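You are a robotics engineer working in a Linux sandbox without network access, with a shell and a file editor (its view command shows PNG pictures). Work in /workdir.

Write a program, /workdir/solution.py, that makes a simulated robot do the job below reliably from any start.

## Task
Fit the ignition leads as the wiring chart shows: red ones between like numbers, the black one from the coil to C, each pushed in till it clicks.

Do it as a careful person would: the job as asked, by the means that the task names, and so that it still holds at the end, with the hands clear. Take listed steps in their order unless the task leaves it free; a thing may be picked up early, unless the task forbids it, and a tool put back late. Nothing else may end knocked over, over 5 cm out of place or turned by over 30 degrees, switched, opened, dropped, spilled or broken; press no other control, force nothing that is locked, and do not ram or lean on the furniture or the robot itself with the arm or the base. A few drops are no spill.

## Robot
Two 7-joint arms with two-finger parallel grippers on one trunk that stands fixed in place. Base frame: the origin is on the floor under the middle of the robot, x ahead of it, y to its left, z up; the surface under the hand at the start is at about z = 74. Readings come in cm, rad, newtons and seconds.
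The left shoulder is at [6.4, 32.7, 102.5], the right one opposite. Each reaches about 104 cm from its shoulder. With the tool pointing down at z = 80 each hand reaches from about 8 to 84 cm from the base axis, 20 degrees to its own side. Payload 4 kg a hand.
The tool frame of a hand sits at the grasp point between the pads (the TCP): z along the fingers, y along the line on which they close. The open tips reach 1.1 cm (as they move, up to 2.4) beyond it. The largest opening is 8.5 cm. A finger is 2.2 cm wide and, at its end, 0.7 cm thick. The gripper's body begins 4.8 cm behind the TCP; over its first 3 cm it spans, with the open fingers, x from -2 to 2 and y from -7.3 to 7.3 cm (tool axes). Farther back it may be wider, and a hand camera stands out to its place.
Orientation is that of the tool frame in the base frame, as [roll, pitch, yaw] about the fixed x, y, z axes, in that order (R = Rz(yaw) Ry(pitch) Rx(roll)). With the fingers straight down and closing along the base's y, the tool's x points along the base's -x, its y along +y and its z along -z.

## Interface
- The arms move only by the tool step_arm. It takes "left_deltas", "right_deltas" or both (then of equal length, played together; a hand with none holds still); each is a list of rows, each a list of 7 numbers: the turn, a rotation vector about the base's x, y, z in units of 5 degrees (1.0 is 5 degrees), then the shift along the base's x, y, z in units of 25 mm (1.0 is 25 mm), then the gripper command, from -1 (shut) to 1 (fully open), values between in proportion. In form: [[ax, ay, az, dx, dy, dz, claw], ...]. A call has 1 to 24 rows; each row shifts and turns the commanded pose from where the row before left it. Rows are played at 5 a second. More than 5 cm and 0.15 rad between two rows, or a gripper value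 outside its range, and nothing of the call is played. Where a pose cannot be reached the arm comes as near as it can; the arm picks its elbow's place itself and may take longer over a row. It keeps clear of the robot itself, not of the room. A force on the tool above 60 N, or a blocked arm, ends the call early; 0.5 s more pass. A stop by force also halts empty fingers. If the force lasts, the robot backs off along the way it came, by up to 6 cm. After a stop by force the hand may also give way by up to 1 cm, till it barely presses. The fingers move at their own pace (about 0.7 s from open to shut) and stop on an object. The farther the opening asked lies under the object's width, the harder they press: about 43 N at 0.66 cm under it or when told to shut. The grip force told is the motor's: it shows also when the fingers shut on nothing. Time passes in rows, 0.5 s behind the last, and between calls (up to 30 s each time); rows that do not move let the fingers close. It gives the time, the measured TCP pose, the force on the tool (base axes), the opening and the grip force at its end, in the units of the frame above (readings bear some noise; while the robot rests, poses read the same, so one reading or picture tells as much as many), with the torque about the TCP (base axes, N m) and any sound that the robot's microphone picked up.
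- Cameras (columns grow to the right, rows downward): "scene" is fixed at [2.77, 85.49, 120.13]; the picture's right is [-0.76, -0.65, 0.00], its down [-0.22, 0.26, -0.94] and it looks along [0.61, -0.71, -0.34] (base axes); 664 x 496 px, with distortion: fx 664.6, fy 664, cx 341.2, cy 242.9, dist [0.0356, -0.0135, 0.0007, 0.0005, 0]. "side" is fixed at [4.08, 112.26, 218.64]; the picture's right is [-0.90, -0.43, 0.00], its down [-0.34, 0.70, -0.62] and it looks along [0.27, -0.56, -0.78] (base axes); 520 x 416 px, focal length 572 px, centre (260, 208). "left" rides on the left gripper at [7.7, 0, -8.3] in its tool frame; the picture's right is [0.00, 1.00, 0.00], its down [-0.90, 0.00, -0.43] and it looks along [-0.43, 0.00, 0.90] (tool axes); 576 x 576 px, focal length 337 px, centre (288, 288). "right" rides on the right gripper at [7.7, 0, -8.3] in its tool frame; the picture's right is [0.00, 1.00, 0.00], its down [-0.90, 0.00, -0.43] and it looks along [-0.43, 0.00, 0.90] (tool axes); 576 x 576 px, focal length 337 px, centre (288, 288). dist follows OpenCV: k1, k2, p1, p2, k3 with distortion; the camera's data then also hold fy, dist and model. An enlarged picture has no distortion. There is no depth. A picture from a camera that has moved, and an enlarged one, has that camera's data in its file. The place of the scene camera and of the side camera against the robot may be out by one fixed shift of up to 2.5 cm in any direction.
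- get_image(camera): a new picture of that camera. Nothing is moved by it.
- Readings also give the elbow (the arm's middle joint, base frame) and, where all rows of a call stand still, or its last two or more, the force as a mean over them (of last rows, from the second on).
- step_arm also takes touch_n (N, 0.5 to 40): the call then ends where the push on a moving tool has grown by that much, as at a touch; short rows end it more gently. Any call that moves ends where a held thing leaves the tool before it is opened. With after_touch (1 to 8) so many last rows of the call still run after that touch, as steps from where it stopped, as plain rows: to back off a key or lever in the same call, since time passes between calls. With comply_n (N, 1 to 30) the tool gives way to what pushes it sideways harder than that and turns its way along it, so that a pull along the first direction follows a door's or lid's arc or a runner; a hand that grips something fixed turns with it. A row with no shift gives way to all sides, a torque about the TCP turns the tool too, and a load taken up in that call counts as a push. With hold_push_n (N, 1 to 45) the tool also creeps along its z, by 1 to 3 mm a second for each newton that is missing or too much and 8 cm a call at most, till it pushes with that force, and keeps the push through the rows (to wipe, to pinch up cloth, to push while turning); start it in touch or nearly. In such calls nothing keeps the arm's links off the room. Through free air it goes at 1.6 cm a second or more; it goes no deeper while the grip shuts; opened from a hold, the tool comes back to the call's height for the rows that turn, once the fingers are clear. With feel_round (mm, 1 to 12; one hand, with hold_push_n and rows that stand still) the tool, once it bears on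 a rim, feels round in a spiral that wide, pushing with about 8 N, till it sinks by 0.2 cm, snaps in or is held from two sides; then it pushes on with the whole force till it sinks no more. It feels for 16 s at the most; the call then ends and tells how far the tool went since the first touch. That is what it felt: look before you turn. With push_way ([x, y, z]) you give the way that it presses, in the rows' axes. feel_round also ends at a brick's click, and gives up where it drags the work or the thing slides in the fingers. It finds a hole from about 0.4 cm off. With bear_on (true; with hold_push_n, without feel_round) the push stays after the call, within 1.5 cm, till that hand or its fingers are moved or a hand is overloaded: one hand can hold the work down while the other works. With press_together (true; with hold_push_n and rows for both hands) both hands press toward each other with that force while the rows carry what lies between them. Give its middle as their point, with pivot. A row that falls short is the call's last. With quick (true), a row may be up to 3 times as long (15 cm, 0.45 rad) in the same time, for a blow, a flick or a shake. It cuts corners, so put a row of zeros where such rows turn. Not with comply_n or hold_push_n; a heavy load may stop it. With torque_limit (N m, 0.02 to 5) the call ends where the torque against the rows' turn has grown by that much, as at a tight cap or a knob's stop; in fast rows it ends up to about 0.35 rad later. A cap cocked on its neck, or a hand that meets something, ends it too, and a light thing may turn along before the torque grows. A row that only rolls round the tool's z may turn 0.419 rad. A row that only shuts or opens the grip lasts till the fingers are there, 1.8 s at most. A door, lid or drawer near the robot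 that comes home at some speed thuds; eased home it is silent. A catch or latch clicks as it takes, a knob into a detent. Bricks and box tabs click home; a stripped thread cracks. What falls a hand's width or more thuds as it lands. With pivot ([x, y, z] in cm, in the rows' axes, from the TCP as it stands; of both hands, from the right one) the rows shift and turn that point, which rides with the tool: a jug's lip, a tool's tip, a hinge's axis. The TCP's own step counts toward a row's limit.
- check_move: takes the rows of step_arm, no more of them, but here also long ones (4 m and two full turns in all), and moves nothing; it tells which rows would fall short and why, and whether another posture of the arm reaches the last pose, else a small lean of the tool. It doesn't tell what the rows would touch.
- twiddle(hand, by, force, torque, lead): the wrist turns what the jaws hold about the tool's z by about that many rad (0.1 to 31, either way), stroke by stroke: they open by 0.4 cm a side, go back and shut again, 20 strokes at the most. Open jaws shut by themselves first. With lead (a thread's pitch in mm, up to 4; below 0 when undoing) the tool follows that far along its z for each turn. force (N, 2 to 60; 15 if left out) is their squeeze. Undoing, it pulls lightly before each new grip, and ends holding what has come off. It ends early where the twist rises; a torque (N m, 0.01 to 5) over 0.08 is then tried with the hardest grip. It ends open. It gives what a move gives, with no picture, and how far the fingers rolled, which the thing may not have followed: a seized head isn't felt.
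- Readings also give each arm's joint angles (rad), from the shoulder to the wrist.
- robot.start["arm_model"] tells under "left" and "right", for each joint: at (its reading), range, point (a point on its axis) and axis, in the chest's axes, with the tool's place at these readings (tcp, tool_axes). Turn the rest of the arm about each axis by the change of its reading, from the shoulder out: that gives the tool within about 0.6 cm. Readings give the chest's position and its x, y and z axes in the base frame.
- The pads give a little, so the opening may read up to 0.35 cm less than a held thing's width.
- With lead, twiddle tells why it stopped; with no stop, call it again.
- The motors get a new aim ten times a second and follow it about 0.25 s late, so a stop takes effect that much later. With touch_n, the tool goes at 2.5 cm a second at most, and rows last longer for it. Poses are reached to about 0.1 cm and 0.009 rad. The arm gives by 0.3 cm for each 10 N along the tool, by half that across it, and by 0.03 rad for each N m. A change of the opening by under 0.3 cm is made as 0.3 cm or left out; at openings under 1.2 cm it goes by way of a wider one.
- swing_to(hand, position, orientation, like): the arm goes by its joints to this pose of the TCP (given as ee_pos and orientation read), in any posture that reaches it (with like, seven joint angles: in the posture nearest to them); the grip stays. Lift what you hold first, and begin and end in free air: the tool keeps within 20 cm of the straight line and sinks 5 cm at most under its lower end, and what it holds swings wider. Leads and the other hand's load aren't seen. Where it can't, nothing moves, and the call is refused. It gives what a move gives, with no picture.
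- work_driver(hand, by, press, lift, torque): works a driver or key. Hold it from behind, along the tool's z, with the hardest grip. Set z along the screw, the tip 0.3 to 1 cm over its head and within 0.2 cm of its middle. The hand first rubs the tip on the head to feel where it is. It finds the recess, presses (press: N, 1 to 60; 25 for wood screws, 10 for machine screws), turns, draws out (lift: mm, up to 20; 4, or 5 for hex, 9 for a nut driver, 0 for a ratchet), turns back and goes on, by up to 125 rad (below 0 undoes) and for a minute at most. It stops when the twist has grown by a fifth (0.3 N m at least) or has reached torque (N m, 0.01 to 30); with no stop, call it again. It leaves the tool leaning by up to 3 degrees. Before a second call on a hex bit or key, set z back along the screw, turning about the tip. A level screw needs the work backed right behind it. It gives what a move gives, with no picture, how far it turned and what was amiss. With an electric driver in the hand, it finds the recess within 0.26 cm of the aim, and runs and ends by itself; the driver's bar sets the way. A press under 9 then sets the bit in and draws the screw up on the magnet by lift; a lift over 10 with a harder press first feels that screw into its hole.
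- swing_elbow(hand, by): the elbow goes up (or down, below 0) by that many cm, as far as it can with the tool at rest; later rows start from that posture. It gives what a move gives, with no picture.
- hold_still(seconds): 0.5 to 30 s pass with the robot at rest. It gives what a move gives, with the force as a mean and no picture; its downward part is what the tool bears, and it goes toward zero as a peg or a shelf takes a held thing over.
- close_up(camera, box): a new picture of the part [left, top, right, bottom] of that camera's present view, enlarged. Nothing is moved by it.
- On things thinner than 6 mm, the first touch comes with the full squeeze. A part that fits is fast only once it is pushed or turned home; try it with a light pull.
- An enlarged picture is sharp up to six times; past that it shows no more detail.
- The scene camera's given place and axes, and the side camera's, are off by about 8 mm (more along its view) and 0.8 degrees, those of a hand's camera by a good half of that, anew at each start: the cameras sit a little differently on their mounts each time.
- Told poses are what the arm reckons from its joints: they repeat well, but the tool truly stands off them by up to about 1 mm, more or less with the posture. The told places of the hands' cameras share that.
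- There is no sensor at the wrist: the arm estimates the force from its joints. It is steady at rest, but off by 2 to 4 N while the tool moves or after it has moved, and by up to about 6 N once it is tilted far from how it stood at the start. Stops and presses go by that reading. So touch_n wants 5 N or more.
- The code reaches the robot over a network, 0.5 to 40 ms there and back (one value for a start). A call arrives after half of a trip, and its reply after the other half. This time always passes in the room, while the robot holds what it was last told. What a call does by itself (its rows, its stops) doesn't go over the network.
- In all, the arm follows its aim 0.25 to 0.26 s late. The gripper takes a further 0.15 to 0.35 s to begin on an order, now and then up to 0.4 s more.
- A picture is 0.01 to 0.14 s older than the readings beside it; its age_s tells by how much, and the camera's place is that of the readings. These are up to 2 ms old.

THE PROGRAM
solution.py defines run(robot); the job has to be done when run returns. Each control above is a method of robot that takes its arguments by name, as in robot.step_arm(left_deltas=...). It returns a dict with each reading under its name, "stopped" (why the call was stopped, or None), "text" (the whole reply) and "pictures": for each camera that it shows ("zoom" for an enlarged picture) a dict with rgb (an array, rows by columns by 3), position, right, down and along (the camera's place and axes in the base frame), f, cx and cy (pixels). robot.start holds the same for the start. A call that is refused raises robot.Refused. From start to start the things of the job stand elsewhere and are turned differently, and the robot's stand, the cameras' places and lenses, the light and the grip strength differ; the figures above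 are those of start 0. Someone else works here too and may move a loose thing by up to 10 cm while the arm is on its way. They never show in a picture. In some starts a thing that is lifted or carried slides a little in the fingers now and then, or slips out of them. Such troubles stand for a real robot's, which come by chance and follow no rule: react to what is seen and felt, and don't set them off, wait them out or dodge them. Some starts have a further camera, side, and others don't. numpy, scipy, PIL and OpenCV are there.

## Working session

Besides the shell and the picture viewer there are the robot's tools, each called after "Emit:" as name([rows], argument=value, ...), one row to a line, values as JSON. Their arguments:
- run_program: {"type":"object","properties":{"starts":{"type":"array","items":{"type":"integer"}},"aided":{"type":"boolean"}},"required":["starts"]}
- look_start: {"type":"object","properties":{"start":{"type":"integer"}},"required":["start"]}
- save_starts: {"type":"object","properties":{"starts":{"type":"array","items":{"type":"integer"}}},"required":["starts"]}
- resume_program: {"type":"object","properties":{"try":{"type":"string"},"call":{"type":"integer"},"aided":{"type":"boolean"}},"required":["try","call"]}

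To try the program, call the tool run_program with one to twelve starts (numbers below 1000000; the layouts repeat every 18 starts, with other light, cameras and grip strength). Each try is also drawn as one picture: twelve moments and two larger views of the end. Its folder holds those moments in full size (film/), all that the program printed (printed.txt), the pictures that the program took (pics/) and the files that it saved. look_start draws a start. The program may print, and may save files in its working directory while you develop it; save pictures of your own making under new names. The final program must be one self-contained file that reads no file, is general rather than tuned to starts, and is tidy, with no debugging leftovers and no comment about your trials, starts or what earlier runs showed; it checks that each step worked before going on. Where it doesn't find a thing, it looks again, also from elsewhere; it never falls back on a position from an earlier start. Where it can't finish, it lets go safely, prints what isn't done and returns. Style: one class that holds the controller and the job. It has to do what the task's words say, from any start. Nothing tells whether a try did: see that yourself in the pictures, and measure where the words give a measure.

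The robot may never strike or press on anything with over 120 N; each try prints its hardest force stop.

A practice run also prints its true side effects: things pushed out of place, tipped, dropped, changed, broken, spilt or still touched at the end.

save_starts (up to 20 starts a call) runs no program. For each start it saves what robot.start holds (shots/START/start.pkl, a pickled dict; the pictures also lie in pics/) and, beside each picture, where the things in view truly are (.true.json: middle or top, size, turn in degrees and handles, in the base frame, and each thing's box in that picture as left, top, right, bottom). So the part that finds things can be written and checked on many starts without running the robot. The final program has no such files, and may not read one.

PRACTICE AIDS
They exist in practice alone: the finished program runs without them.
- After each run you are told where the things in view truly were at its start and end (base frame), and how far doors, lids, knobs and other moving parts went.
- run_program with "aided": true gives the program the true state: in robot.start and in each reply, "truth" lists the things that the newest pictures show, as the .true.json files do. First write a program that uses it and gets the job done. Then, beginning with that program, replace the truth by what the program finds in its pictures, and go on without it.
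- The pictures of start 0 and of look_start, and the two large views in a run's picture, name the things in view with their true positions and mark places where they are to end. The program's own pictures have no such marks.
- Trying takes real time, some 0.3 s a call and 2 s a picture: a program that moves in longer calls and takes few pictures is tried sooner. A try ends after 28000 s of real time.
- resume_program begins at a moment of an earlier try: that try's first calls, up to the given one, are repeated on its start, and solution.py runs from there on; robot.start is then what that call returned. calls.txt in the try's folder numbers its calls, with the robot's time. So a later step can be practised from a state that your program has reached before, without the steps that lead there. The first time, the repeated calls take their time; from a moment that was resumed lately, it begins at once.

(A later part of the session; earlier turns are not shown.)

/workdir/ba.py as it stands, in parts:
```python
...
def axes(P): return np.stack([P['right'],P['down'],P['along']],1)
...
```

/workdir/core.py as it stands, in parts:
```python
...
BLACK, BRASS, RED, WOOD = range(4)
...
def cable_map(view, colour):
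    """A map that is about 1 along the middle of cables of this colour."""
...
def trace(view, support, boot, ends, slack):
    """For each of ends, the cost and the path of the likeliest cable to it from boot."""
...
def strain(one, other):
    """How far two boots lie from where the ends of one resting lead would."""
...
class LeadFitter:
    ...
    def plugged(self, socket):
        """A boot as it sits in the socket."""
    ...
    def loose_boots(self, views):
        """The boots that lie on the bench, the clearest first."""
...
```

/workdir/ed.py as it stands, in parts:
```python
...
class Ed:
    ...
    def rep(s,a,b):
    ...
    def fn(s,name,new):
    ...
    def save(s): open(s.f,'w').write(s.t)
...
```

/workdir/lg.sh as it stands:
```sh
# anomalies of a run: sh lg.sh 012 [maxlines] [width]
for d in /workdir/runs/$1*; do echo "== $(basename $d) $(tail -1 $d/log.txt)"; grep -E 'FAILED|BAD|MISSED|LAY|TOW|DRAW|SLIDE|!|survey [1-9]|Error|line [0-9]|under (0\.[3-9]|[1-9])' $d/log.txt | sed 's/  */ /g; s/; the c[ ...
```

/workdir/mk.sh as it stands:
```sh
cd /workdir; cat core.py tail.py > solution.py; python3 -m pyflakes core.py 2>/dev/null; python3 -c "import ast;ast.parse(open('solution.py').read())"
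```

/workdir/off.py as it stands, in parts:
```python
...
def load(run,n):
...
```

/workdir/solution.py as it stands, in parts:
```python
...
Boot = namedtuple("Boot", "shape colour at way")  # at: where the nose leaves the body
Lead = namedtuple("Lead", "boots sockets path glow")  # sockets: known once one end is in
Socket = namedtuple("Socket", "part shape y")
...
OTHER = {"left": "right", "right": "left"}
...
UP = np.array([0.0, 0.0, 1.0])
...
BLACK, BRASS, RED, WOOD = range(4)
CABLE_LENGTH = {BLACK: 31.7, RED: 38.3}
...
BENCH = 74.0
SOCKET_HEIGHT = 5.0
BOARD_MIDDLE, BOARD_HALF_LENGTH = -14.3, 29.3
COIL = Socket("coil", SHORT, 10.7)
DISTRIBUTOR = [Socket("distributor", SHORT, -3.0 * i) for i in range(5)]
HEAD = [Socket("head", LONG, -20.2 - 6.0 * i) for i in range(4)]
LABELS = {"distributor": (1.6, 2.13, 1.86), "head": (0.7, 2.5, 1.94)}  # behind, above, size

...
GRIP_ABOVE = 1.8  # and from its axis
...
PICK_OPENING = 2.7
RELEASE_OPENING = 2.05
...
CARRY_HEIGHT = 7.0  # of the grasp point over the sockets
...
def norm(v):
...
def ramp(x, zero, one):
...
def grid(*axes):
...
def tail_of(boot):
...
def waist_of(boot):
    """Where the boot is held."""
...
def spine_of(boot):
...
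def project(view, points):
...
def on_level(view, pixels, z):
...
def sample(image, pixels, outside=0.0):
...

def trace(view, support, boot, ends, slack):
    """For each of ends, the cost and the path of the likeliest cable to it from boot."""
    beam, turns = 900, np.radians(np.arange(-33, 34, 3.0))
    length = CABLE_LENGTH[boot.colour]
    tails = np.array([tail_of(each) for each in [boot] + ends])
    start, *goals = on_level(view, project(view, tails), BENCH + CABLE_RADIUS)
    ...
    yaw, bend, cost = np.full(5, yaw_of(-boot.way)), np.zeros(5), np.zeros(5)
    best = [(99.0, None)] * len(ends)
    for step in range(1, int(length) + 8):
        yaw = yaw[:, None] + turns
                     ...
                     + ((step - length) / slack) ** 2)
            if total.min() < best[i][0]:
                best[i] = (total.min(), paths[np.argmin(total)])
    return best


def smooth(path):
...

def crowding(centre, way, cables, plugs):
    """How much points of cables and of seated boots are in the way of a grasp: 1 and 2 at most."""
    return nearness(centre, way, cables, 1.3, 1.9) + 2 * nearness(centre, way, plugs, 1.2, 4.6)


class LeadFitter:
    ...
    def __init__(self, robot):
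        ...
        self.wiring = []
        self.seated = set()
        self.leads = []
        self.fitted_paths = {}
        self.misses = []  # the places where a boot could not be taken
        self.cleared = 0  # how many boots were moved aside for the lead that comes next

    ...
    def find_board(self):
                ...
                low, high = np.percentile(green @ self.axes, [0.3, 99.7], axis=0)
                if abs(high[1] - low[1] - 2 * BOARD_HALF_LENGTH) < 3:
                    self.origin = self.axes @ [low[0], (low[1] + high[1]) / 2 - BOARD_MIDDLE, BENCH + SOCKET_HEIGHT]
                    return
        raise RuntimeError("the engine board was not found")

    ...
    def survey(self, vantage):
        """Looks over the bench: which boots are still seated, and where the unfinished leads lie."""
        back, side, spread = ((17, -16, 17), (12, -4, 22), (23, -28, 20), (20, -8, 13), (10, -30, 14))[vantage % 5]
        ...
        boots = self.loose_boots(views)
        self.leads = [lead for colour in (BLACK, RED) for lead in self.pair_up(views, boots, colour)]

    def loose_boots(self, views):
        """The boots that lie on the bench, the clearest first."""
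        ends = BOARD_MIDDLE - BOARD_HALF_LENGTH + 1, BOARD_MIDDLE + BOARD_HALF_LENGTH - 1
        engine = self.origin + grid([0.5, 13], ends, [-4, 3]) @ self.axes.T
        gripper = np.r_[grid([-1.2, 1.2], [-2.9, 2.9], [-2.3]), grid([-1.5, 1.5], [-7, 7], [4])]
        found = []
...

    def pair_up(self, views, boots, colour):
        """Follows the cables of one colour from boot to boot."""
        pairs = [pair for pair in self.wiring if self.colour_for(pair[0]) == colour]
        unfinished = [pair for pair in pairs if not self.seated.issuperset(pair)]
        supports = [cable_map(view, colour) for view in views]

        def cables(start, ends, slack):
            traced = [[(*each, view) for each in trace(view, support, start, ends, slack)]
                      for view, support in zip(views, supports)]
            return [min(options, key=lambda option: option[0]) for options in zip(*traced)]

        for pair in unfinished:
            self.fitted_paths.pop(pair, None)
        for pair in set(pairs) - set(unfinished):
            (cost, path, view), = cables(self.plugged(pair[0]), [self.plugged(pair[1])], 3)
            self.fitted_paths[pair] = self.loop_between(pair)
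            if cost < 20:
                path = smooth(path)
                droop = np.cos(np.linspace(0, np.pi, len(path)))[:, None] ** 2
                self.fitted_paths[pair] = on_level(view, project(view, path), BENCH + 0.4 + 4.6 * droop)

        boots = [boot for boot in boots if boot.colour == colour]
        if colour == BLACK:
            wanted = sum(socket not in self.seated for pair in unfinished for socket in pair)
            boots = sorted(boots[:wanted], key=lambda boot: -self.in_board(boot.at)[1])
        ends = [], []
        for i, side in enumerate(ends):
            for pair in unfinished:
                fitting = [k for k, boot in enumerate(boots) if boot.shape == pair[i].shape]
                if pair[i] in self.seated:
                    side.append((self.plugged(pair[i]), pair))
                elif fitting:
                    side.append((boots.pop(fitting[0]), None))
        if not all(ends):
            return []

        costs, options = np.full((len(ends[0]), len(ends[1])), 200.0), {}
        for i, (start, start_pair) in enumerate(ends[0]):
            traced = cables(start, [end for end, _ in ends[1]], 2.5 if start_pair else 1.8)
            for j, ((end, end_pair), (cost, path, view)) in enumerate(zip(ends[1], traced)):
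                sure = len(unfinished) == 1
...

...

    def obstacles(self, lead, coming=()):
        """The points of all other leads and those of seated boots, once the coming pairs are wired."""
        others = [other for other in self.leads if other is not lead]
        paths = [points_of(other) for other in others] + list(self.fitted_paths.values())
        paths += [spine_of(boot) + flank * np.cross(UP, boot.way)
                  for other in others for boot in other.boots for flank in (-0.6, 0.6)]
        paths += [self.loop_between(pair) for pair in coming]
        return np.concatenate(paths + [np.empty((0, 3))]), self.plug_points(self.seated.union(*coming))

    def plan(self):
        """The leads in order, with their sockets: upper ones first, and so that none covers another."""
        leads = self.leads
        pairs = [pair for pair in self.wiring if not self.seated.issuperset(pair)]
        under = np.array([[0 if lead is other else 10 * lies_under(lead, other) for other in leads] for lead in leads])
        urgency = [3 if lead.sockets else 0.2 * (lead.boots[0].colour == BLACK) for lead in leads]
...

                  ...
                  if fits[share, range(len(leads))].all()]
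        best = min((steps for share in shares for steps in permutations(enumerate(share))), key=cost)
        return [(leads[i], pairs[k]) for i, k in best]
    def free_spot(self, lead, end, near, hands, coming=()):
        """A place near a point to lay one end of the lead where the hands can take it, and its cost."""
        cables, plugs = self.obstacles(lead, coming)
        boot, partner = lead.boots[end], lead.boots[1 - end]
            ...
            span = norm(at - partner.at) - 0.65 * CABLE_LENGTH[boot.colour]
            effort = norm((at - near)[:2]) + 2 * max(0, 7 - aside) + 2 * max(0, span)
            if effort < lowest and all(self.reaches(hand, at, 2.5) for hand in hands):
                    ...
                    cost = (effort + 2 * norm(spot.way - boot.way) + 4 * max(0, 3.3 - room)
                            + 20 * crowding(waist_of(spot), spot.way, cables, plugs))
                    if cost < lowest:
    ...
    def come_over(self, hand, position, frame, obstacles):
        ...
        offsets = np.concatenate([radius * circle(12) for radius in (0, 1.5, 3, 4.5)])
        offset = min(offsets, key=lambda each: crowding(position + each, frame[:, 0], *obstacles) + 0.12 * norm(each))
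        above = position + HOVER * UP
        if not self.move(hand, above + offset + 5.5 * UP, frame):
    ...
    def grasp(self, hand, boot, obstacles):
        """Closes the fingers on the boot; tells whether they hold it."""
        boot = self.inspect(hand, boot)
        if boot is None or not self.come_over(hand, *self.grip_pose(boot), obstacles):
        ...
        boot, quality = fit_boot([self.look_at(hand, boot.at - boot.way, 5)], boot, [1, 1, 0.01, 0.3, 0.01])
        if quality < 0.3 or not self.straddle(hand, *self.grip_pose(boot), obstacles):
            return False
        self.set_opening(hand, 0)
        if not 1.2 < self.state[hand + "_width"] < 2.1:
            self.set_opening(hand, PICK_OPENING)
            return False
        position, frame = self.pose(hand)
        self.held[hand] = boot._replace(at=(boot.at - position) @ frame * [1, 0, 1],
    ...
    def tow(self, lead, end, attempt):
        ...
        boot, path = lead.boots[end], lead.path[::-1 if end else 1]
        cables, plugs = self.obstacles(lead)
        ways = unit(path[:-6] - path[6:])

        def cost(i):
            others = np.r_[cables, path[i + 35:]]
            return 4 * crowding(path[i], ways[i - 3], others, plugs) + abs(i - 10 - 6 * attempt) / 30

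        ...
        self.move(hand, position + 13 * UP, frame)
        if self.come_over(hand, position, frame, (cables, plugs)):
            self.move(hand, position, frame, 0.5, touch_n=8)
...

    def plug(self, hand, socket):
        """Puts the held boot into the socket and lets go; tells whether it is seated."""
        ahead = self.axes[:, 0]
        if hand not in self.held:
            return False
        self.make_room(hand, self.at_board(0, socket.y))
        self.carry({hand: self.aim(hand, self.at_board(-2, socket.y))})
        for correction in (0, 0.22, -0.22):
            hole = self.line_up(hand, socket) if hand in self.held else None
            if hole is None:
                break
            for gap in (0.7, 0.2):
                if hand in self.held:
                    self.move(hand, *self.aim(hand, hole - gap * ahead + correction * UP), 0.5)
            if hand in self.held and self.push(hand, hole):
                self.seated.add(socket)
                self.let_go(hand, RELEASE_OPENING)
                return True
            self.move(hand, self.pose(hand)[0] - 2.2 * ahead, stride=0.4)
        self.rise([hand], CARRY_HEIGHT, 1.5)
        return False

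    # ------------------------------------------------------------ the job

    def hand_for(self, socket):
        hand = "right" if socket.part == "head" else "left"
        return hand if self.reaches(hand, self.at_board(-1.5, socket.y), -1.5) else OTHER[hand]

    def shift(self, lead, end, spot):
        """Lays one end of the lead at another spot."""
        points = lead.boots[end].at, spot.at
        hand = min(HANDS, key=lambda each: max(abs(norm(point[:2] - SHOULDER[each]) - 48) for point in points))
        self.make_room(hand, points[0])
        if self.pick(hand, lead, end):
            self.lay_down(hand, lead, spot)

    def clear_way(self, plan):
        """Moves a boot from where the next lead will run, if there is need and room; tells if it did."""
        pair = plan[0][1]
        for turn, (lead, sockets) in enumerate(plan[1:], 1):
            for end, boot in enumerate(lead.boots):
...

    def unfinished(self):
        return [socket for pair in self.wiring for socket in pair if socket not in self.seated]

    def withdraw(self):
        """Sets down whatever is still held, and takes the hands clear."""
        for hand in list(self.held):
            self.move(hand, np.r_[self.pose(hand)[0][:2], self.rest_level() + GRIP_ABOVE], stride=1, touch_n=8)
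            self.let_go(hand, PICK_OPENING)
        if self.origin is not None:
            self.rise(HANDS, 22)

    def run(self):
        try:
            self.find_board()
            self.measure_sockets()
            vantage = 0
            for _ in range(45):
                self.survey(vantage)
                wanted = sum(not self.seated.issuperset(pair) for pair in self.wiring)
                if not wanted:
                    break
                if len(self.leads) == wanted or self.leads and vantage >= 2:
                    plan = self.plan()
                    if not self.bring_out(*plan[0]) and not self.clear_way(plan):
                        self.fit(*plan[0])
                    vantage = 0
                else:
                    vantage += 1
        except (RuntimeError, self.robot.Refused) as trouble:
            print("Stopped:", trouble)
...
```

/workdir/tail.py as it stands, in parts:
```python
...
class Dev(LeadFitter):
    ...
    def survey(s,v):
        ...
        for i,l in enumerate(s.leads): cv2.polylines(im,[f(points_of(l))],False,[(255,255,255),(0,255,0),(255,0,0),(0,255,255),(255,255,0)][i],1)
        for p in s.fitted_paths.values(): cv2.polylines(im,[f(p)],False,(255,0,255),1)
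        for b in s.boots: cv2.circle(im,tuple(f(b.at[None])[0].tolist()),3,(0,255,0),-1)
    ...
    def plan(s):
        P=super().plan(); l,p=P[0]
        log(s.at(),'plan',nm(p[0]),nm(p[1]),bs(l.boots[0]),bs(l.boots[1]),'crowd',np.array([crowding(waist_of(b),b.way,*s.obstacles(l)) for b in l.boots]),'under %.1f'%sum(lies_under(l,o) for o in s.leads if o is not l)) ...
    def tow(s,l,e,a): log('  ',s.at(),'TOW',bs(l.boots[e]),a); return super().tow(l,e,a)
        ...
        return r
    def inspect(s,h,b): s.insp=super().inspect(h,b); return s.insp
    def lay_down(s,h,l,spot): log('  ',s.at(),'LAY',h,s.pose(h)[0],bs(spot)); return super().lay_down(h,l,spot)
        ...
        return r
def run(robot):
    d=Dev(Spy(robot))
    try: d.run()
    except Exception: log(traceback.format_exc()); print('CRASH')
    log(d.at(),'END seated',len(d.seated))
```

View /workdir/my/v.png

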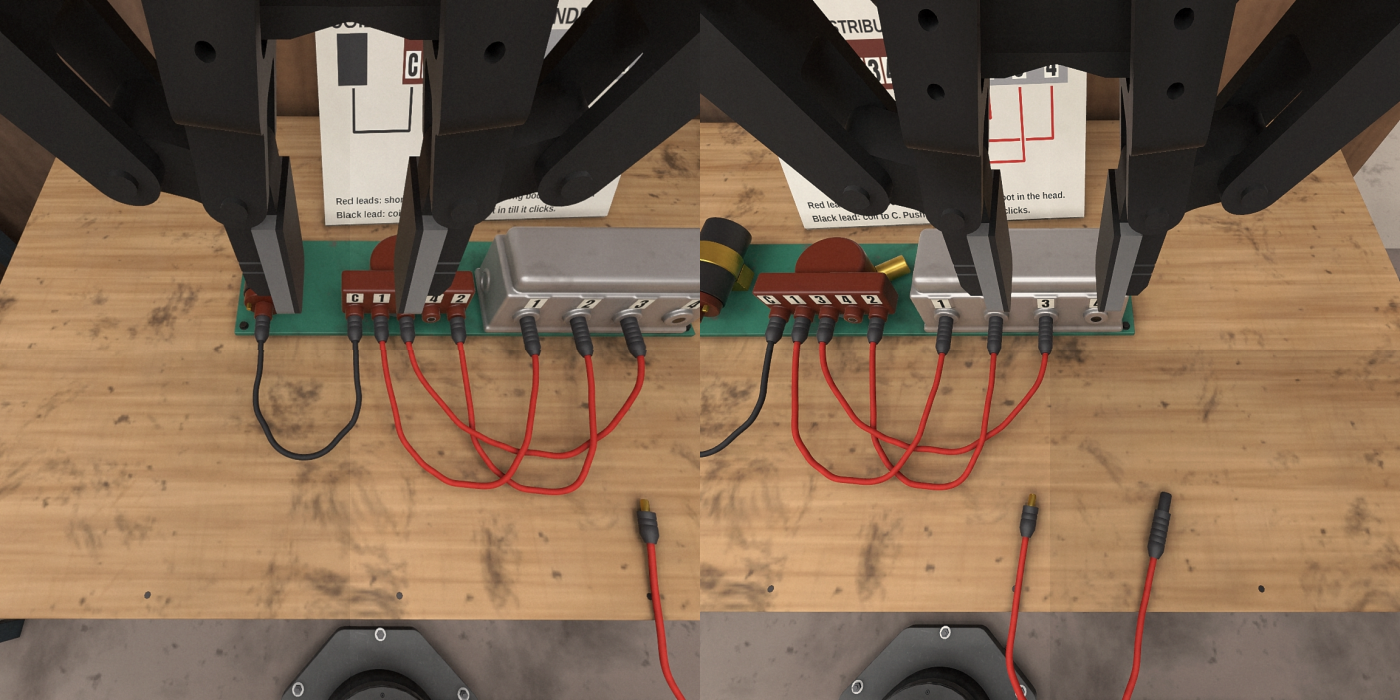

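```bash
cd /workdir && nproc && cat > marg.py <<'E'
from off import *
import core
from multiprocessing import Pool
cv2.setNumThreads(1)
def one(f):
    run,n=f.split('/')[1],int(f[-8:-4]); L,vs,d=load(run,n)
    B=[b for b in L.loose_boots(vs) if b.colour==RED]
    pairs=L.wiring[:4]; ends=[],[]
    for i in (0,1):
        for p in pairs:
            k=[k for k,b in enumerate(B) if b.shape==p[i].shape]
            if p[i] in L.seated: ends[i].append((L.plugged(p[i]),p))
            elif k: ends[i].append((B.pop(k[0]),None))
    if len(ends[0])<4 or len(ends[1])<4: return run,n,None,None,None
    sup=[cable_map(v,RED) for v in vs]
    C=np.array([np.min([[c for c,_ in trace(v,s,a,[b for b,_ in ends[1]],3 if p else 1.8)] for v,s in zip(vs,sup)],0) for a,p in ends[0]])
    S=np.array([[min(strain(a,b),9) for b,_ in ends[1]] for a,_ in ends[0]])
    return run,n,C,S,np.array([[p is not None for _,p in e] for e in ends])
if __name__=='__main__':
    R=Pool().map(one,sorted(f for r in sys.argv[1:] for f in glob.glob(f'runs/{r}*/s*.pkl')))
    pickle.dump(R,open('marg.pkl','wb'))
E
time OMP_NUM_THREADS=1 OPENBLAS_NUM_THREADS=1 python3 marg.py 012 013 014 && cat > marg2.py <<'E'
import pickle,numpy as np,itertools
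np.set_printoptions(precision=0,suppress=True,linewidth=200)
R=pickle.load(open('marg.pkl','rb')); fin=[];M=[];M2=[];lo=[]
for run,n,C,S,P in R:
    if C is None: print('missing',run,n); continue
    F=P.all(0); fin+=[(round(C[i,i]),run,n) for i in range(4) if F[i]]
    U=np.nonzero(~F)[0]
    if len(U)>1:
        t=sorted(((C+S)[U,list(p)].sum(),C[U,list(p)].sum(),C[U,list(p)].max()) for p in itertools.permutations(U)); M.append((round(t[1][0]-t[0][0]),round(t[1][1]-t[0][1]),run,n)); lo.append((round(t[0][2]),run,n))
    if F.any() and len(U):
        good=min(C[range(4),p].sum() for p in itertools.permutations(range(4)) if all(p[i]==i for i in range(4) if F[i]))
        bad=min([C[range(4),p].sum() for p in itertools.permutations(range(4)) if not all(p[i]==i for i in range(4) if F[i]) and not any(P[0][i] and P[1][p[i]] and p[i]!=i for i in range(4))],default=999)
        M2.append((round(bad-good),run,n))
print(len(R),'finished cost',np.percentile([f[0] for f in fin],[50,90,99]),sorted(fin)[-6:]); print('loose max',sorted(lo)[-6:]);print('pair margin',sorted(M)[:10]); print('miswire margin',sorted(M2)[:8])
E
python3 marg2.py
```

```text
2
missing 014_start12 26
missing 014_start12 52
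missing 014_start12 125
missing 014_start12 168
missing 014_start12 249
missing 014_start12 326
missing 014_start12 365
missing 014_start12 404
missing 014_start12 422
missing 014_start12 456
missing 014_start12 490
177 finished cost [ 3.  4. 16.] [(16, '012_start1', 326), (16, '012_start1', 345), (16, '012_start1', 415), (16, '012_start1', 528), (16, '012_start1', 554), (30, '012_start10', 508)]
loose max [(3, '014_start15', 26), (3, '014_start15', 102), (3, '014_start16', 29), (3, '014_start16', 56), (3, '014_start16', 96), (3, '014_start16', 162)]
pair margin [(3, 4, '014_start16', 96), (5, 3, '012_start10', 64), (6, 3, '012_start10', 83), (10, 1, '013_start5', 132), (11, 1, '013_start5', 26), (11, 1, '013_start5', 65), (11, 8, '014_start16', 56), (12, 2, '013_start5', 104), (12, 4, '012_start10', 104), (15, 3, '014_start16', 29)]
miswire margin [(6, '013_start4', 177), (7, '013_start4', 260), (8, '013_start11', 181), (13, '014_start14', 207), (17, '013_start6', 182), (17, '013_start6', 209), (19, '014_start13', 179), (19, '014_start14', 181)]
real	3m26.306s
user	6m16.923s
sys	0m7.592s
```

```bash
cd /workdir && cat > e2.py <<'E'
from ed import Ed
e=Ed()
e.rep('''Lead = namedtuple(''','''Cable = namedtuple("Cable", "cost path view")
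Lead = namedtuple(''')
e.rep('''BOARD_MIDDLE, BOARD_HALF_LENGTH = -14.3, 29.3
''','''BOARD_RIGHT, BOARD_LEFT, BOARD_DEPTH = -43.6, 15.0, 13.0
''')
e.rep('''                if abs(high[1] - low[1] - 2 * BOARD_HALF_LENGTH) < 3:
                    self.origin = self.axes @ [low[0], (low[1] + high[1]) / 2 - BOARD_MIDDLE, BENCH + SOCKET_HEIGHT]
''','''                by_right, by_left = low[1] - BOARD_RIGHT, high[1] - BOARD_LEFT
                if abs(by_right - by_left) < 3:
                    self.origin = self.axes @ [low[0], (by_right + by_left) / 2, BENCH + SOCKET_HEIGHT]
''')
e.rep('''        ends = BOARD_MIDDLE - BOARD_HALF_LENGTH + 1, BOARD_MIDDLE + BOARD_HALF_LENGTH - 1
        engine = self.origin + grid([0.5, 13], ends, [-4, 3]) @ self.axes.T
''','''        engine = self.origin + grid([0.5, BOARD_DEPTH], [BOARD_RIGHT + 1, BOARD_LEFT - 1], [-4, 3]) @ self.axes.T
''')
# cables
e.rep('''def trace(view, support, boot, ends, slack):
    """For each of ends, the cost and the path of the likeliest cable to it from boot."""
    beam, turns = 900, np.radians(np.arange(-33, 34, 3.0))
    length = CABLE_LENGTH[boot.colour]
''','''def trace(view, boot, ends, slack):
    """For each of ends, the likeliest cable to it from boot; its length may seem out by slack."""
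    beam, turns = 900, np.radians(np.arange(-33, 34, 3.0))
    support, length = cable_map(view, boot.colour), CABLE_LENGTH[boot.colour]
''')
e.rep("    best = [(99.0, None)] * len(ends)\n","    best = [Cable(99.0, None, view)] * len(ends)\n")
e.rep('''            if total.min() < best[i][0]:
                best[i] = (total.min(), paths[np.argmin(total)])
    return best
''','''            if total.min() < best[i].cost:
                best[i] = Cable(total.min(), smooth(paths[np.argmin(total)]), view)
    return best


def follow(views, boot, ends, slack=2.5):
    """For each of ends, the likeliest cable to it from boot that any of the views shows."""
    traced = [trace(view, boot, ends, slack) for view in views]
    return [min(cables, key=lambda cable: cable.cost) for cables in zip(*traced)]


def lead_along(cable, boots, sockets):
    colours = sample(cable.view.rgb, project(cable.view, cable.path))
    return Lead(boots, sockets, cable.path, colours[:, 0] - colours[:, 1])
''')
e.rep('''        self.fitted_paths = {}
''','''        self.fitted_paths = []
        self.stray = None  # a lead that is plugged into the wrong socket of the head
        self.unplugged = set()
''')
e.rep('''        self.leads = [lead for colour in (BLACK, RED) for lead in self.pair_up(views, boots, colour)]
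''','''        self.leads = [lead for colour in (BLACK, RED) for lead in self.pair_up(views, boots, colour)]
        self.follow_fitted(views, boots)
''')
e.fn('pair_up','''
    def pair_up(self, views, boots, colour):
        """The unfinished leads of one colour, found by following their cables from boot to boot."""
        pairs = [pair for pair in self.unfinished() if self.colour_for(pair[0]) == colour]
        boots = [boot for boot in boots if boot.colour == colour]
        if colour == BLACK:
            wanted = sum(socket not in self.seated for pair in pairs for socket in pair)
            boots = sorted(boots[:wanted], key=lambda boot: -self.in_board(boot.at)[1])
        ends = [], []
        for i, side in enumerate(ends):
            for pair in pairs:
                fitting = [k for k, boot in enumerate(boots) if boot.shape == pair[i].shape]
                if pair[i] in self.seated:
                    side.append((self.plugged(pair[i]), pair))
                elif fitting:
                    side.append((boots.pop(fitting[0]), None))
        if not all(ends):
            return []

        costs, options = np.full((len(ends[0]), len(ends[1])), 200.0), {}
        for i, (start, start_pair) in enumerate(ends[0]):
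            cables = follow(views, start, [end for end, _ in ends[1]], 2.5 if start_pair else 1.8)
            for j, ((end, end_pair), cable) in enumerate(zip(ends[1], cables)):
                if cable.path is None or start_pair and end_pair or cable.cost > 30 and len(pairs) > 1:
                    continue
                options[i, j] = lead_along(cable, [start, end], start_pair or end_pair)
                known = any(norm(start.at - lead.boots[0].at) + norm(end.at - lead.boots[1].at) < 2.5
                            for lead in self.leads)
                costs[i, j] = cable.cost + (0 if known else min(strain(start, end), 9))
        return [options[match] for match in zip(*linear_sum_assignment(costs)) if match in options]

    def follow_fitted(self, views, loose):
        """Notes where the finished leads run, and checks that each joins its two sockets."""
        self.fitted_paths, self.stray = [], None
        for pair in filter(self.seated.issuperset, self.wiring):
            cable, = follow(views, self.plugged(pair[0]), [self.plugged(pair[1])], 3)
            if cable.cost < 20:
                heights = BENCH + 0.4 + 4.6 * np.cos(np.linspace(0, np.pi, len(cable.path)))[:, None] ** 2
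                self.fitted_paths.append(on_level(cable.view, project(cable.view, cable.path), heights))
            else:
                self.fitted_paths.append(self.loop_between(pair))
            if cable.cost > 12 and COIL not in pair and pair[1] not in self.unplugged:
                self.stray = self.stray or self.stray_lead(views, pair, loose)

    def stray_lead(self, views, pair, loose):
        """The lead in the pair's head socket, if both of the pair's boots clearly lead elsewhere."""
        boots = loose + [self.plugged(socket) for socket in self.seated - set(pair)]
        for here, there in (pair, pair[::-1]):
            partners = [boot for boot in boots if boot.colour == RED and boot.shape == there.shape]
            clear = [(cable, boot) for cable, boot in zip(follow(views, self.plugged(here), partners), partners)
                     if cable.cost < 7]
            if not clear:
                return None
        cable, partner = min(clear, key=lambda item: item[0].cost)
        return lead_along(cable._replace(path=cable.path[::-1]), [partner, self.plugged(pair[1])], pair)
''')
e.fn('obstacles','''
    def obstacles(self, lead, coming=()):
        """Points of the other leads, and of seated boots and the engine, once the coming pairs are wired."""
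        others = [other for other in self.leads if other is not lead]
        paths = [points_of(other) for other in others] + self.fitted_paths
        paths += [spine_of(boot) + flank * np.cross(UP, boot.way)
                  for other in others for boot in other.boots for flank in (-0.6, 0.6)]
        paths += [self.loop_between(pair) for pair in coming]
        engine = grid(np.arange(1, BOARD_DEPTH, 2), np.linspace(BOARD_RIGHT, BOARD_LEFT, 30), [0])
        return (np.concatenate(paths + [np.empty((0, 3))]),
                np.r_[self.plug_points(self.seated.union(*coming)), self.origin + engine @ self.axes.T])
''')
e.rep("        pairs = [pair for pair in self.wiring if not self.seated.issuperset(pair)]\n        under =","        under =")
e.rep("        leads = self.leads\n","        leads, pairs = self.leads, self.unfinished()\n")
e.rep("permutations(enumerate(share))), key=cost)","permutations(enumerate(share))), key=cost, default=[])")
e.rep('''def crowding(centre, way, cables, plugs):
    """How much points of cables and of seated boots are in the way of a grasp: 1 and 2 at most."""
    return nearness(centre, way, cables, 1.3, 1.9) + 2 * nearness(centre, way, plugs, 1.2, 4.6)''','''def crowding(centre, way, cables, fixtures):
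    """How much points of cables and of taller, fixed things are in the way of a grasp: 1 and 2 at most."""
    return nearness(centre, way, cables, 1.3, 1.9) + 2 * nearness(centre, way, fixtures, 1.2, 4.6)''')
e.rep("        cables, plugs = self.obstacles(lead, coming)","        cables, fixtures = self.obstacles(lead, coming)")
e.rep("spot.way, cables, plugs))","spot.way, cables, fixtures))")
e.rep("2 * max(0, 7 - aside) + 2 * max(0, span)","2 * (max(0, 7 - aside) + max(0, span) + max(0, -16 - x))")
e.rep("        cables, plugs = self.obstacles(lead)\n","        cables, fixtures = self.obstacles(lead)\n")
e.rep("others, plugs) + abs","others, fixtures) + abs")
e.rep("(cables, plugs)):","(cables, fixtures)):")
e.rep('''        offset = min(offsets, key=lambda each: crowding(position + each, frame[:, 0], *obstacles) + 0.12 * norm(each))
''','''        neighbour = self.pose(OTHER[hand])[0]
        offset = min(offsets, key=lambda each: crowding(position + each, frame[:, 0], *obstacles) + 0.12 * norm(each)
                     + ramp(norm((position + each - neighbour)[:2]), 14.5, 13))
''')
e.rep('''        if quality < 0.3 or not self.straddle(hand, *self.grip_pose(boot), obstacles):
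            return False
        self.set_opening(hand, 0)
        if not 1.2 < self.state[hand + "_width"] < 2.1:
            self.set_opening(hand, PICK_OPENING)
            return False
''','''        return quality > 0.3 and self.straddle(hand, *self.grip_pose(boot), obstacles) and self.clamp(hand, boot)

    def clamp(self, hand, boot):
        """Shuts the fingers on the boot between them; tells whether they hold it."""
        opening = self.opening[hand]
        self.set_opening(hand, 0)
        if not 1.2 < self.state[hand + "_width"] < 2.1:
            self.set_opening(hand, opening)
            return False
''')
e.rep('''        """Closes the fingers on the boot; tells whether they hold it."""
        boot = self.inspect''','''        """Takes a boot that lies on the bench; tells whether the hand holds it."""
        boot = self.inspect''')
e.fn('plug','''
    def plug(self, hand, socket):
        """Puts the held boot into the socket and lets go; tells whether it is seated."""
        ahead = self.axes[:, 0]
        if hand not in self.held:
            return False
        self.make_room(hand, self.at_board(0, socket.y))
        self.carry({hand: self.aim(hand, self.at_board(-2, socket.y))})
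        for correction in (0, 0.22, -0.22):
            hole = self.line_up(hand, socket) if hand in self.held else None
            if hole is None:
                break
            for gap in (0.7, 0.2):
                if hand in self.held:
                    self.move(hand, *self.aim(hand, hole - gap * ahead + correction * UP), 0.5)
            if hand in self.held and self.push(hand, hole):
                self.seated.add(socket)
                self.let_go(hand, RELEASE_OPENING)
                return True
            if hand in self.held:
                self.move(hand, self.pose(hand)[0] - 2.2 * ahead, stride=0.4)
            if hand not in self.held:
                self.let_go(hand, RELEASE_OPENING)
                self.check_seat(hand, socket)
                return socket in self.seated
        self.rise([hand], CARRY_HEIGHT, 1.5)
        return False

    # ------------------------------------------------------------ boots that are in sockets

    def boot_in(self, hand, socket):
        """The boot in this socket as a close view from above shows it, or None."""
        self.make_room(hand, self.at_board(0, socket.y))
        self.move(hand, self.at_board(-1.7, socket.y, 11), self.axes)
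        seated = self.plugged(socket)
        view = self.look_at(hand, waist_of(seated) - seated.way, 5)
        fits = []
        for gap in np.arange(0, socket.shape.nose, 0.4):
            boot = seated._replace(at=seated.at - gap * seated.way)
            fits.append(fit_boot([view], boot, [1, 0.1, 0.02, 0.05, 0.02],
                                 lambda points: (points - tail_of(boot)) @ boot.way < 1.6))
        boot, quality = max(fits, key=lambda fit: fit[1])
        return boot if quality > 0.6 else None

    def take_from(self, hand, socket, boot):
        """Takes hold of a boot that sits in the socket; tells whether the hand has it."""
        position = waist_of(boot) + GRIP_ABOVE * UP
        self.opening[hand] = RELEASE_OPENING if socket in DISTRIBUTOR else PICK_OPENING
        self.move(hand, position + 5 * UP, self.axes, 1.5)
        return self.move(hand, position, self.axes, 0.5, touch_n=12) and self.clamp(hand, boot)

    def check_seat(self, hand, socket):
        """Tells whether the socket's boot is seen to be home; one that stands out is pushed in."""
        boot = self.boot_in(hand, socket)
        if boot and self.in_board(boot.at)[0] > -0.25:
            self.seated.add(socket)
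            return True
        if boot:
            if self.take_from(hand, socket, boot) and self.push(hand, self.at_board(0, socket.y)):
                self.seated.add(socket)
            self.let_go(hand, RELEASE_OPENING)
        return False

    def unplug(self, lead):
        """Pulls the lead's long boot off the head and lays it on the bench."""
        socket = lead.sockets[1]
        hand = self.hand_for(socket)
        self.unplugged.add(socket)
        if self.take_from(hand, socket, self.boot_in(hand, socket) or lead.boots[1]):
            self.move(hand, self.pose(hand)[0] - 5 * self.axes[:, 0], stride=0.25)
        if hand in self.held and self.in_board(self.pose(hand)[0])[0] < -5:
            self.seated.discard(socket)
            self.lay_down(hand, lead, self.free_spot(lead, 1, self.pose(hand)[0], [hand], [lead.sockets])[0])
        else:
            self.let_go(hand, PICK_OPENING)
''')
e.fn('unfinished','''
    def unfinished(self):
        return [pair for pair in self.wiring if not self.seated.issuperset(pair)]

    def advance(self, vantage):
        """Looks over the bench and takes the next step; tells whether it saw enough for one."""
        self.survey(vantage)
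        if self.stray:
            self.unplug(self.stray)
        elif not self.unfinished():
            sockets = sorted(self.seated, key=lambda socket: -socket.y)
            self.proven = {socket for socket in sockets if self.check_seat(self.hand_for(socket), socket)}
        else:
            plan = self.plan() if len(self.leads) == len(self.unfinished()) or self.leads and vantage >= 2 else []
            if not plan:
                return False
            if not self.bring_out(*plan[0]) and not self.clear_way(plan):
                self.fit(*plan[0])
        return True
''')
e.rep('''        self.seated = set()
''','''        self.seated = set()  # the sockets in which a boot has clicked
        self.proven = set()  # those in which it was seen to be home at the end
''')
a=e.t.index("    def run(self):"); b=e.t.index("\n\ndef run(robot)")
e.t=e.t[:a]+'''    def run(self):
        vantage = 0
        for _ in range(45):
            try:
                if not self.wiring:
                    self.find_board()
                    self.measure_sockets()
                vantage = 0 if self.advance(vantage) else vantage + 1
            except (RuntimeError, ValueError, self.robot.Refused) as trouble:
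                print("Starting the step anew:", trouble)
                self.withdraw()
            if self.proven.issuperset(SOCKETS):
                break
        self.withdraw()
        for socket in SOCKETS:
            if socket not in (self.proven or self.seated):
                print(f"Not done: no boot is home in the {socket.part} socket at y = {socket.y:+.0f} cm on the board.")
'''+e.t[b:]
e.rep('''LABELS = {''','''SOCKETS = [COIL] + DISTRIBUTOR + HEAD
LABELS = {''')
e.rep('''            sockets = sorted(self.seated, key=lambda socket: -socket.y)
            self.proven = {socket for socket in sockets if''','''            self.proven = {socket for socket in SOCKETS if''')
e.save()
t=Ed('tail.py')
t.rep("s.fitted_paths.values()","s.fitted_paths")
t.rep("    def inspect(s,h,b)","""    def boot_in(s,h,k):
        qs(); b=super().boot_in(h,k); t=tnear(s.plugged(k).at)
        log('  ',s.at(),'seat' if b and s.in_board(b.at)[0]>-.18 else 'seat BAD',nm(k),b and s.in_board(b.at)-[0,k.y,0],qs(),'true',t and s.in_board(t.at)-[0,k.y,0])
        pickle.dump(dict(view=pk(s.lastv),origin=s.origin,axes=s.axes,y=k.y,truth=DEV['truth']),open(f"b{DEV['n']:04d}.pkl",'wb')); return b
    def look_at(s,*a): s.lastv=super().look_at(*a); return s.lastv
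    def unplug(s,l): log('  ',s.at(),'! UNPLUG',nm(l.sockets[1])); return super().unplug(l)
    def advance(s,v):
        try: return super().advance(v)
        except Exception: log(traceback.format_exc()); raise
    def inspect(s,h,b)""")
t.rep("'END seated',len(d.seated))","'END seated',len(d.seated),'proven',len(d.proven))")
t.save()
E
python3 e2.py && sh mk.sh && cat > hack1.py <<'E'
class Dev(Dev):
    half=set(); crossed=False
    def push(s,h,hole):
        y=round(s.in_board(hole)[1])
        if y in (0,-6,-26,11) and y not in s.half:
            s.half.add(y); s.move(h,s.pose(h)[0]+[{0:1.3,-6:1.0,-26:1.9,11:1.2}[y],0,0],stride=.2); s.play({h:[s.row(h,[-.2,0,0])]*2}); return True
        return super().push(h,hole)
    def fit(s,l,p):
        o=[k for k in s.leads if k is not l and k.boots[0].colour==RED and not k.sockets and k.boots[1].at[1]<l.boots[1].at[1]]
        if not s.crossed and COIL not in p and o:
            s.crossed=True; k=max(o,key=lambda k:k.boots[1].at[1]); l.boots[1],k.boots[1]=k.boots[1],l.boots[1]; s.leads=[x for x in s.leads if x is not k]; log('! CROSSING')
        super().fit(l,p)
E
cat hack1.py >> solution.py
```

```text
(no output)
```

Emit:
run_program(starts=[8,18], aided=true)

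```text
start 8: the program ran to its end; ended at 598 s after 573 calls; force stops 0; side effects: none; picture: runs/015_start8/film.png
truly, at the start (base frame, cm): coil lead middle [45.4, 46.1, 74.4]; short black lead boot middle [56.2, 46.9, 74.8], turned -117.0 degrees; short black lead boot middle [51.2, 36.9, 74.8], turned -117.0 degrees; plug lead middle [34.9, 29.7, 74.4]; short red lead boot middle [47.7, 30.2, 74.8], turned -112.0 degrees; long red lead boot middle [43.1, 20.0, 74.8], turned -112.0 degrees; plug lead middle [40.8, 15.4, 74.7]; short red lead boot middle [52.0, 20.4, 74.8], turned -87.0 degrees; long red lead boot middle [52.1, 9.2, 74.8], turned -87.0 degrees; plug lead middle [43.0, -6.4, 74.4]; short red lead boot middle [54.7, -0.9, 74.8], turned -89.0 degrees; long red lead boot middle [54.3, -12.1, 74.8], turned -89.0 degrees; plug lead middle [45.0, -26.4, 74.4]; short red lead boot middle [54.5, -17.7, 74.8], turned -72.0 degrees; long red lead boot middle [57.5, -28.5, 74.8], turned -72.0 degrees
truly, at the end (base frame, cm): coil lead middle [49.4, 32.1, 77.9]; short black lead boot middle [58.6, 37.5, 79.0], turned -90.0 degrees; short black lead boot middle [58.6, 26.8, 78.9], turned -91.0 degrees; plug lead middle [47.3, 15.2, 77.8]; short red lead boot middle [58.6, 23.8, 79.0], turned -89.0 degrees; long red lead boot middle [58.2, 6.5, 79.0], turned -90.0 degrees; plug lead middle [49.2, 7.0, 77.9]; short red lead boot middle [58.6, 20.8, 79.0], turned -89.0 degrees; long red lead boot middle [58.1, -5.5, 79.0], turned -90.0 degrees; plug lead middle [47.4, 8.0, 76.5]; short red lead boot middle [58.6, 14.8, 78.9], turned -91.0 degrees; long red lead boot middle [58.2, 0.5, 79.0], turned -91.0 degrees; plug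 lead middle [49.5, 3.7, 78.2]; short red lead boot middle [58.6, 17.7, 79.0], turned -87.0 degrees; long red lead boot middle [58.2, -11.4, 79.0], turned -92.0 degrees; wiring chart middle [90.0, 4.2, 87.3], turned -89.0 degrees

start 18: the program ran to its end; ended at 1450 s after 1700 calls; force stops 0; side effects: none; picture: runs/015_start18/film.png
truly, at the start (base frame, cm): coil lead middle [59.3, 51.1, 74.4]; short black lead boot middle [68.5, 56.6, 74.8], turned -90.0 degrees; short black lead boot middle [68.5, 45.4, 74.8], turned -90.0 degrees; plug lead middle [46.7, 24.2, 74.4]; short red lead boot middle [57.5, 31.2, 74.8], turned -82.0 degrees; long red lead boot middle [58.7, 20.0, 74.8], turned -82.0 degrees; plug lead middle [46.2, 9.7, 74.4]; short red lead boot middle [57.9, 15.0, 74.8], turned -90.0 degrees; long red lead boot middle [57.4, 3.8, 74.8], turned -90.0 degrees; plug lead middle [36.6, -0.3, 74.6]; short red lead boot middle [47.2, 7.6, 74.9], turned -75.0 degrees; long red lead boot middle [48.6, -4.1, 74.8], turned -79.0 degrees; plug lead middle [34.9, -19.0, 74.3]; short red lead boot middle [47.2, -15.2, 74.8], turned -98.0 degrees; long red lead boot middle [45.3, -26.3, 74.8], turned -98.0 degrees
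truly, at the end (base frame, cm): coil lead middle [54.4, 32.1, 77.7]; short black lead boot middle [63.6, 37.5, 78.9], turned -91.0 degrees; short black lead boot middle [63.5, 26.8, 78.9], turned -91.0 degrees; plug lead middle [53.5, 8.2, 77.0]; short red lead boot middle [62.9, 20.6, 78.8], turned -88.0 degrees; long red lead boot middle [63.2, -5.4, 79.0], turned -92.0 degrees; plug lead middle [53.2, 12.9, 77.0]; short red lead boot middle [63.6, 23.8, 79.0], turned -88.0 degrees; long red lead boot middle [63.2, 6.5, 79.0], turned -89.0 degrees; plug lead middle [52.2, 7.8, 76.8]; short red lead boot middle [63.6, 14.8, 79.0], turned -89.0 degrees; long red lead boot middle [63.1, 0.5, 78.9], turned -91.0 degrees; plug lead middle [54.4, 3.1, 78.3]; short red lead boot middle [63.5, 17.7, 79.0], turned -87.0 degrees; long red lead boot middle [63.2, -11.5, 79.0], turned -91.0 degrees; wiring chart middle [93.1, 10.9, 87.3], turned -95.0 degrees
Not done: no boot is home in the distributor socket at y = -6 cm on the board.
```

```bash
cd /workdir && sh lg.sh 015 22 200; grep ' seat ' runs/015_start8/log.txt | tail -10 | sed 's/  */ /g'| cut -c1-150
```

```text
== 015_start18 [1700 t1450] END seated 10 proven 9
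 [35 t52] LAY left [57.91 20.08 76.76] L[58.36 10.87] y0 p0
! CROSSING
 [115 t130] ! UNPLUG h32
 ! 121 146.5 ['heard: pop'] [('right', [57.59, -5.28, 80.8], [-0.7, 0.0, -1.3], 1.55)]
 [121 t146] LAY right [57.59 -5.28 80.8 ] L[57.45 -9.13] y0 p0
 [183 t202] TOW K[69. 45.4] y0 p0 0
[264 t294] plan d3 h20 S[59.04 13.6] y30 p0 L[58.18 -9.48] y-15 p0 crowd [0. 0.] under 1.0
 [479 t515] seat BAD c11 [-0.62 -0.03 -0. ] [0.92, 0.93, 1.0, 1.0] true [-0.4 -0.12 -0.05]
 [496 t532] seat BAD d0 [-0.62 0.06 -0. ] [0.61, 0.93, 1.0, 1.0] true [-0.45 -0.05 -0.12]
 [515 t551] seat BAD d6 None [0.37, 0.39, 0.22, 0.26] true [-0.57 -0.26 -0.11]
 [527 t562] seat BAD h26 [-0.6 0.02 -0. ] [0.36, 0.97, 1.0, 0.32, 0.17] true [-0.61 -0.14 -0.05]
 [561 t590] seat BAD d6 None [0.41, 0.37, 0.25, 0.25] true [-0.57 -0.26 -0.11]
 [595 t616] seat BAD d6 None [0.32, 0.39, 0.24, 0.21] true [-0.57 -0.26 -0.11]
 [629 t642] seat BAD d6 None [0.38, 0.45, 0.53, 0.24] true [-0.57 -0.26 -0.11]
 [663 t665] seat BAD d6 None [0.33, 0.33, 0.29, 0.22] true [-0.57 -0.26 -0.11]
 [697 t691] seat BAD d6 None [0.33, 0.29, 0.24, 0.25] true [-0.57 -0.26 -0.11]
 [731 t720] seat BAD d6 None [0.4, 0.34, 0.27, 0.23] true [-0.57 -0.26 -0.11]
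 [765 t745] seat BAD d6 None [0.4, 0.37, 0.27, 0.26] true [-0.57 -0.26 -0.11]
 [799 t772] seat BAD d6 None [0.44, 0.36, 0.26, 0.27] true [-0.57 -0.26 -0.11]
 [833 t795] seat BAD d6 None [0.34, 0.41, 0.26, 0.23] true [-0.57 -0.26 -0.11]
 [867 t818] seat BAD d6 None [0.42, 0.35, 0.24, 0.32] true [-0.57 -0.26 -0.11]
 [901 t846] seat BAD d6 None [0.34, 0.27, 0.22, 0.22] true [-0.57 -0.26 -0.11]
== 015_start8 [573 t598] END seated 10 proven 10
! CROSSING
 [89 t108] ! UNPLUG h26
 [91 t113] seat BAD h26 [-0.63 0. -0. ] [0.86, 0.97, 1.0, 0.98, 0.12] true [-0.69 -0.05 0. ]
 [95 t124] LAY right [51.96 0.38 80.78] L[ 51.43 -14.27] y-0 p0
 [287 t314] TOW S[57.44 15.] y30 p0 0
 [321 t357] DRAW 0.4
 [490 t527] seat BAD c11 [-0.55 0.02 -0. ] [1.0, 1.0, 1.0, 1.0] true [-0.68 0.1 0. ]
 [506 t544] seat BAD d0 [-0.56 -0.06 -0. ] [1.0, 1.0, 1.0, 1.0] true [-0.64 0.1 0. ]
 [550 t580] seat c11 [-0.02 0.03 -0. ] [1.0, 1.0, 0.11, 0.15] true [-0.18 0.1 0. ]
 [552 t581] seat d0 [-0.06 -0.06 -0. ] [1.0, 1.0, 0.36, 0.17] true [-0.14 0.09 -0.07]
 [554 t582] seat d3 [-0.03 -0. -0. ] [0.98, 0.96, 0.25, 0.24] true [-0.13 0.12 0. ]
 [556 t583] seat d6 [ 0.01 -0.04 -0. ] [0.98, 0.98, 0.23, 0.18] true [-0.12 0.12 0. ]
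 [559 t585] seat d9 [-0.03 -0.05 -0. ] [0.99, 0.98, 0.19, 0.16] true [-0.11 0.05 0. ]
 [562 t587] seat d12 [-0.03 -0.01 -0. ] [0.99, 1.0, 0.23, 0.2] true [-0.09 0.09 -0.07]
 [566 t593] seat h20 [ 0.02 0.05 -0. ] [0.96, 1.0, 0.28, 0.26, 0.25] true [-0.01 0. 0. ]
 [568 t594] seat h26 [ 0.02 0.04 -0. ] [0.96, 1.0, 0.35, 0.28, 0.28] true [ 0.01 -0.02 0.02]
 [570 t595] seat h32 [-0.05 0.02 -0. ] [0.96, 1.0, 0.32, 0.25, 0.25] true [-0.07 0. 0.02]
 [572 t596] seat h38 [ 0.04 0.05 -0. ] [0.94, 1.0, 0.29, 0.23, 0.22] true [0.05 0.06 0. ]
```

```bash
cd /workdir && cat > bv.py <<'E'
import sys,glob
from tl import *
ims=[]
for a in sys.argv[1:]:
    if 'start' in a: fs=sorted(glob.glob('runs/'+a+'/b*.pkl')); continue
    f=min(fs,key=lambda f:abs(int(f[-8:-4])-int(a))); ims.append(cv2.resize(bgr(V(pickle.load(open(f,'rb'))['view'])),(400,400),interpolation=cv2.INTER_AREA))
sheet(ims,min(4,len(ims)))
E
python3 bv.py 015_start18 496 515 527 015_start8 556; rm -rf runs/00*/pics runs/01[01]*/pics; du -sh runs; df -h . | tail -1
```

```text
4.2G	runs
/dev/vda        252G  6.1G   76G   8% /
```

View /workdir/my/v.png

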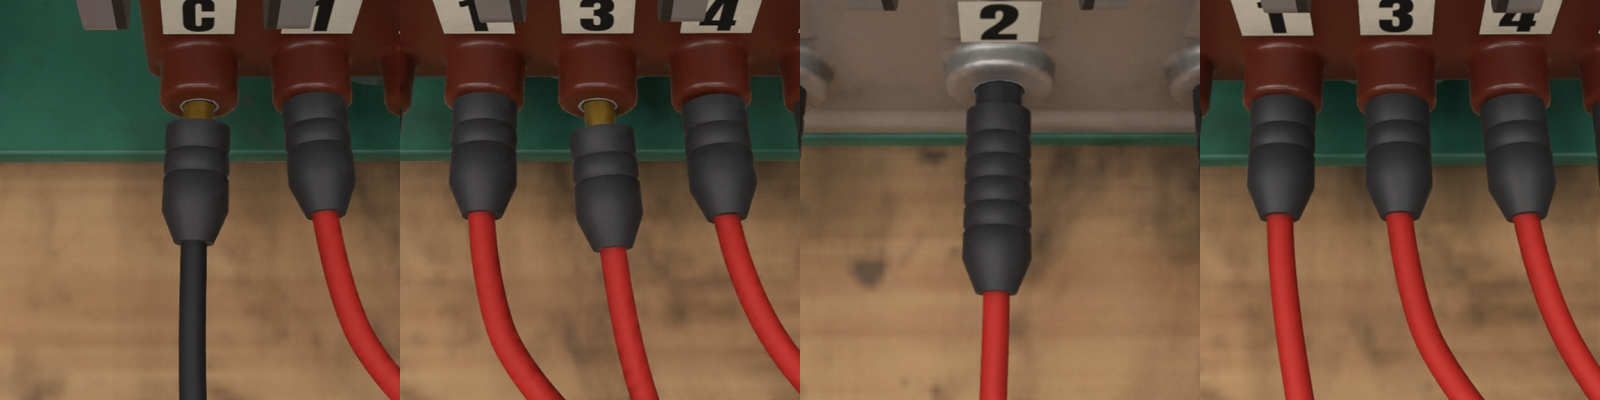

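```bash
cd /workdir && cat > e3.py <<'E'
from ed import Ed
e=Ed()
e.rep('''        for gap in np.arange(0, socket.shape.nose, 0.4):
            boot = seated._replace(at=seated.at - gap * seated.way)
''','''        for offset in grid(-np.arange(0, socket.shape.nose, 0.4), [-0.28, 0, 0.28], [0]):
            boot = seated._replace(at=seated.at + self.axes @ offset)
''')
e.fn('check_seat','''
    def check_seat(self, hand, socket):
        """Tells whether the socket's boot was found home; one that stands out or is hidden is pushed in."""
        boot = self.boot_in(hand, socket)
        home, clicked = boot is not None and self.in_board(boot.at)[0] > -0.25, False
        if not home and (boot or socket in self.seated):
            if self.take_from(hand, socket, boot or self.plugged(socket)):
                clicked = self.push(hand, self.at_board(0, socket.y))
                home = boot is None and not clicked
            self.let_go(hand, RELEASE_OPENING)
        if home or clicked:
            self.seated.add(socket)
        return home
''')
e.rep('''        vantage = 0
        for _ in range(45):
''','''        fruitless = 0
        for _ in range(50):
''')
e.rep("                vantage = 0 if self.advance(vantage) else vantage + 1\n","                fruitless = 0 if self.advance(fruitless) else fruitless + 1\n")
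e.rep('''                self.withdraw()
            if self.proven.issuperset(SOCKETS):''','''                self.withdraw()
                fruitless += 1
            if self.proven.issuperset(SOCKETS) or fruitless > 11:''')
e.save()
E
python3 e3.py && sh mk.sh && cat > hack2.py <<'E'
class Dev(Dev):
    drops=0; rng=None
    def drop(s,h,why):
        s.drops+=1; log('  ',s.at(),'! DROP',why,h,s.in_board(s.pose(h)[0])); s.set_opening(h,3); s.set_opening(h,0)
    def luck(s,p):
        if s.rng is None: s.rng=np.random.default_rng(int(abs(s.robot.start['left_ee_pos'][0])*100))
        return s.drops<5 and len(s.seated)>=2 and s.rng.random()<p
    def carry(s,goals,height=CARRY_HEIGHT):
        if height and s.luck(.15):
            f=s.rng.uniform(.4,1); super().carry({h:(s.pose(h)[0]*(1-f)+f*p,F) for h,(p,F) in goals.items()}); s.drop(s.rng.choice(list(goals)).item(),'carry')
        else: super().carry(goals,height)
    def line_up(s,h,k):
        if s.luck(.15): return s.drop(h,'above')
        r=super().line_up(h,k)
        if s.luck(.12): return s.drop(h,'lined')
        return r
E
cat hack2.py >> solution.py
```

```text
(no output)
```

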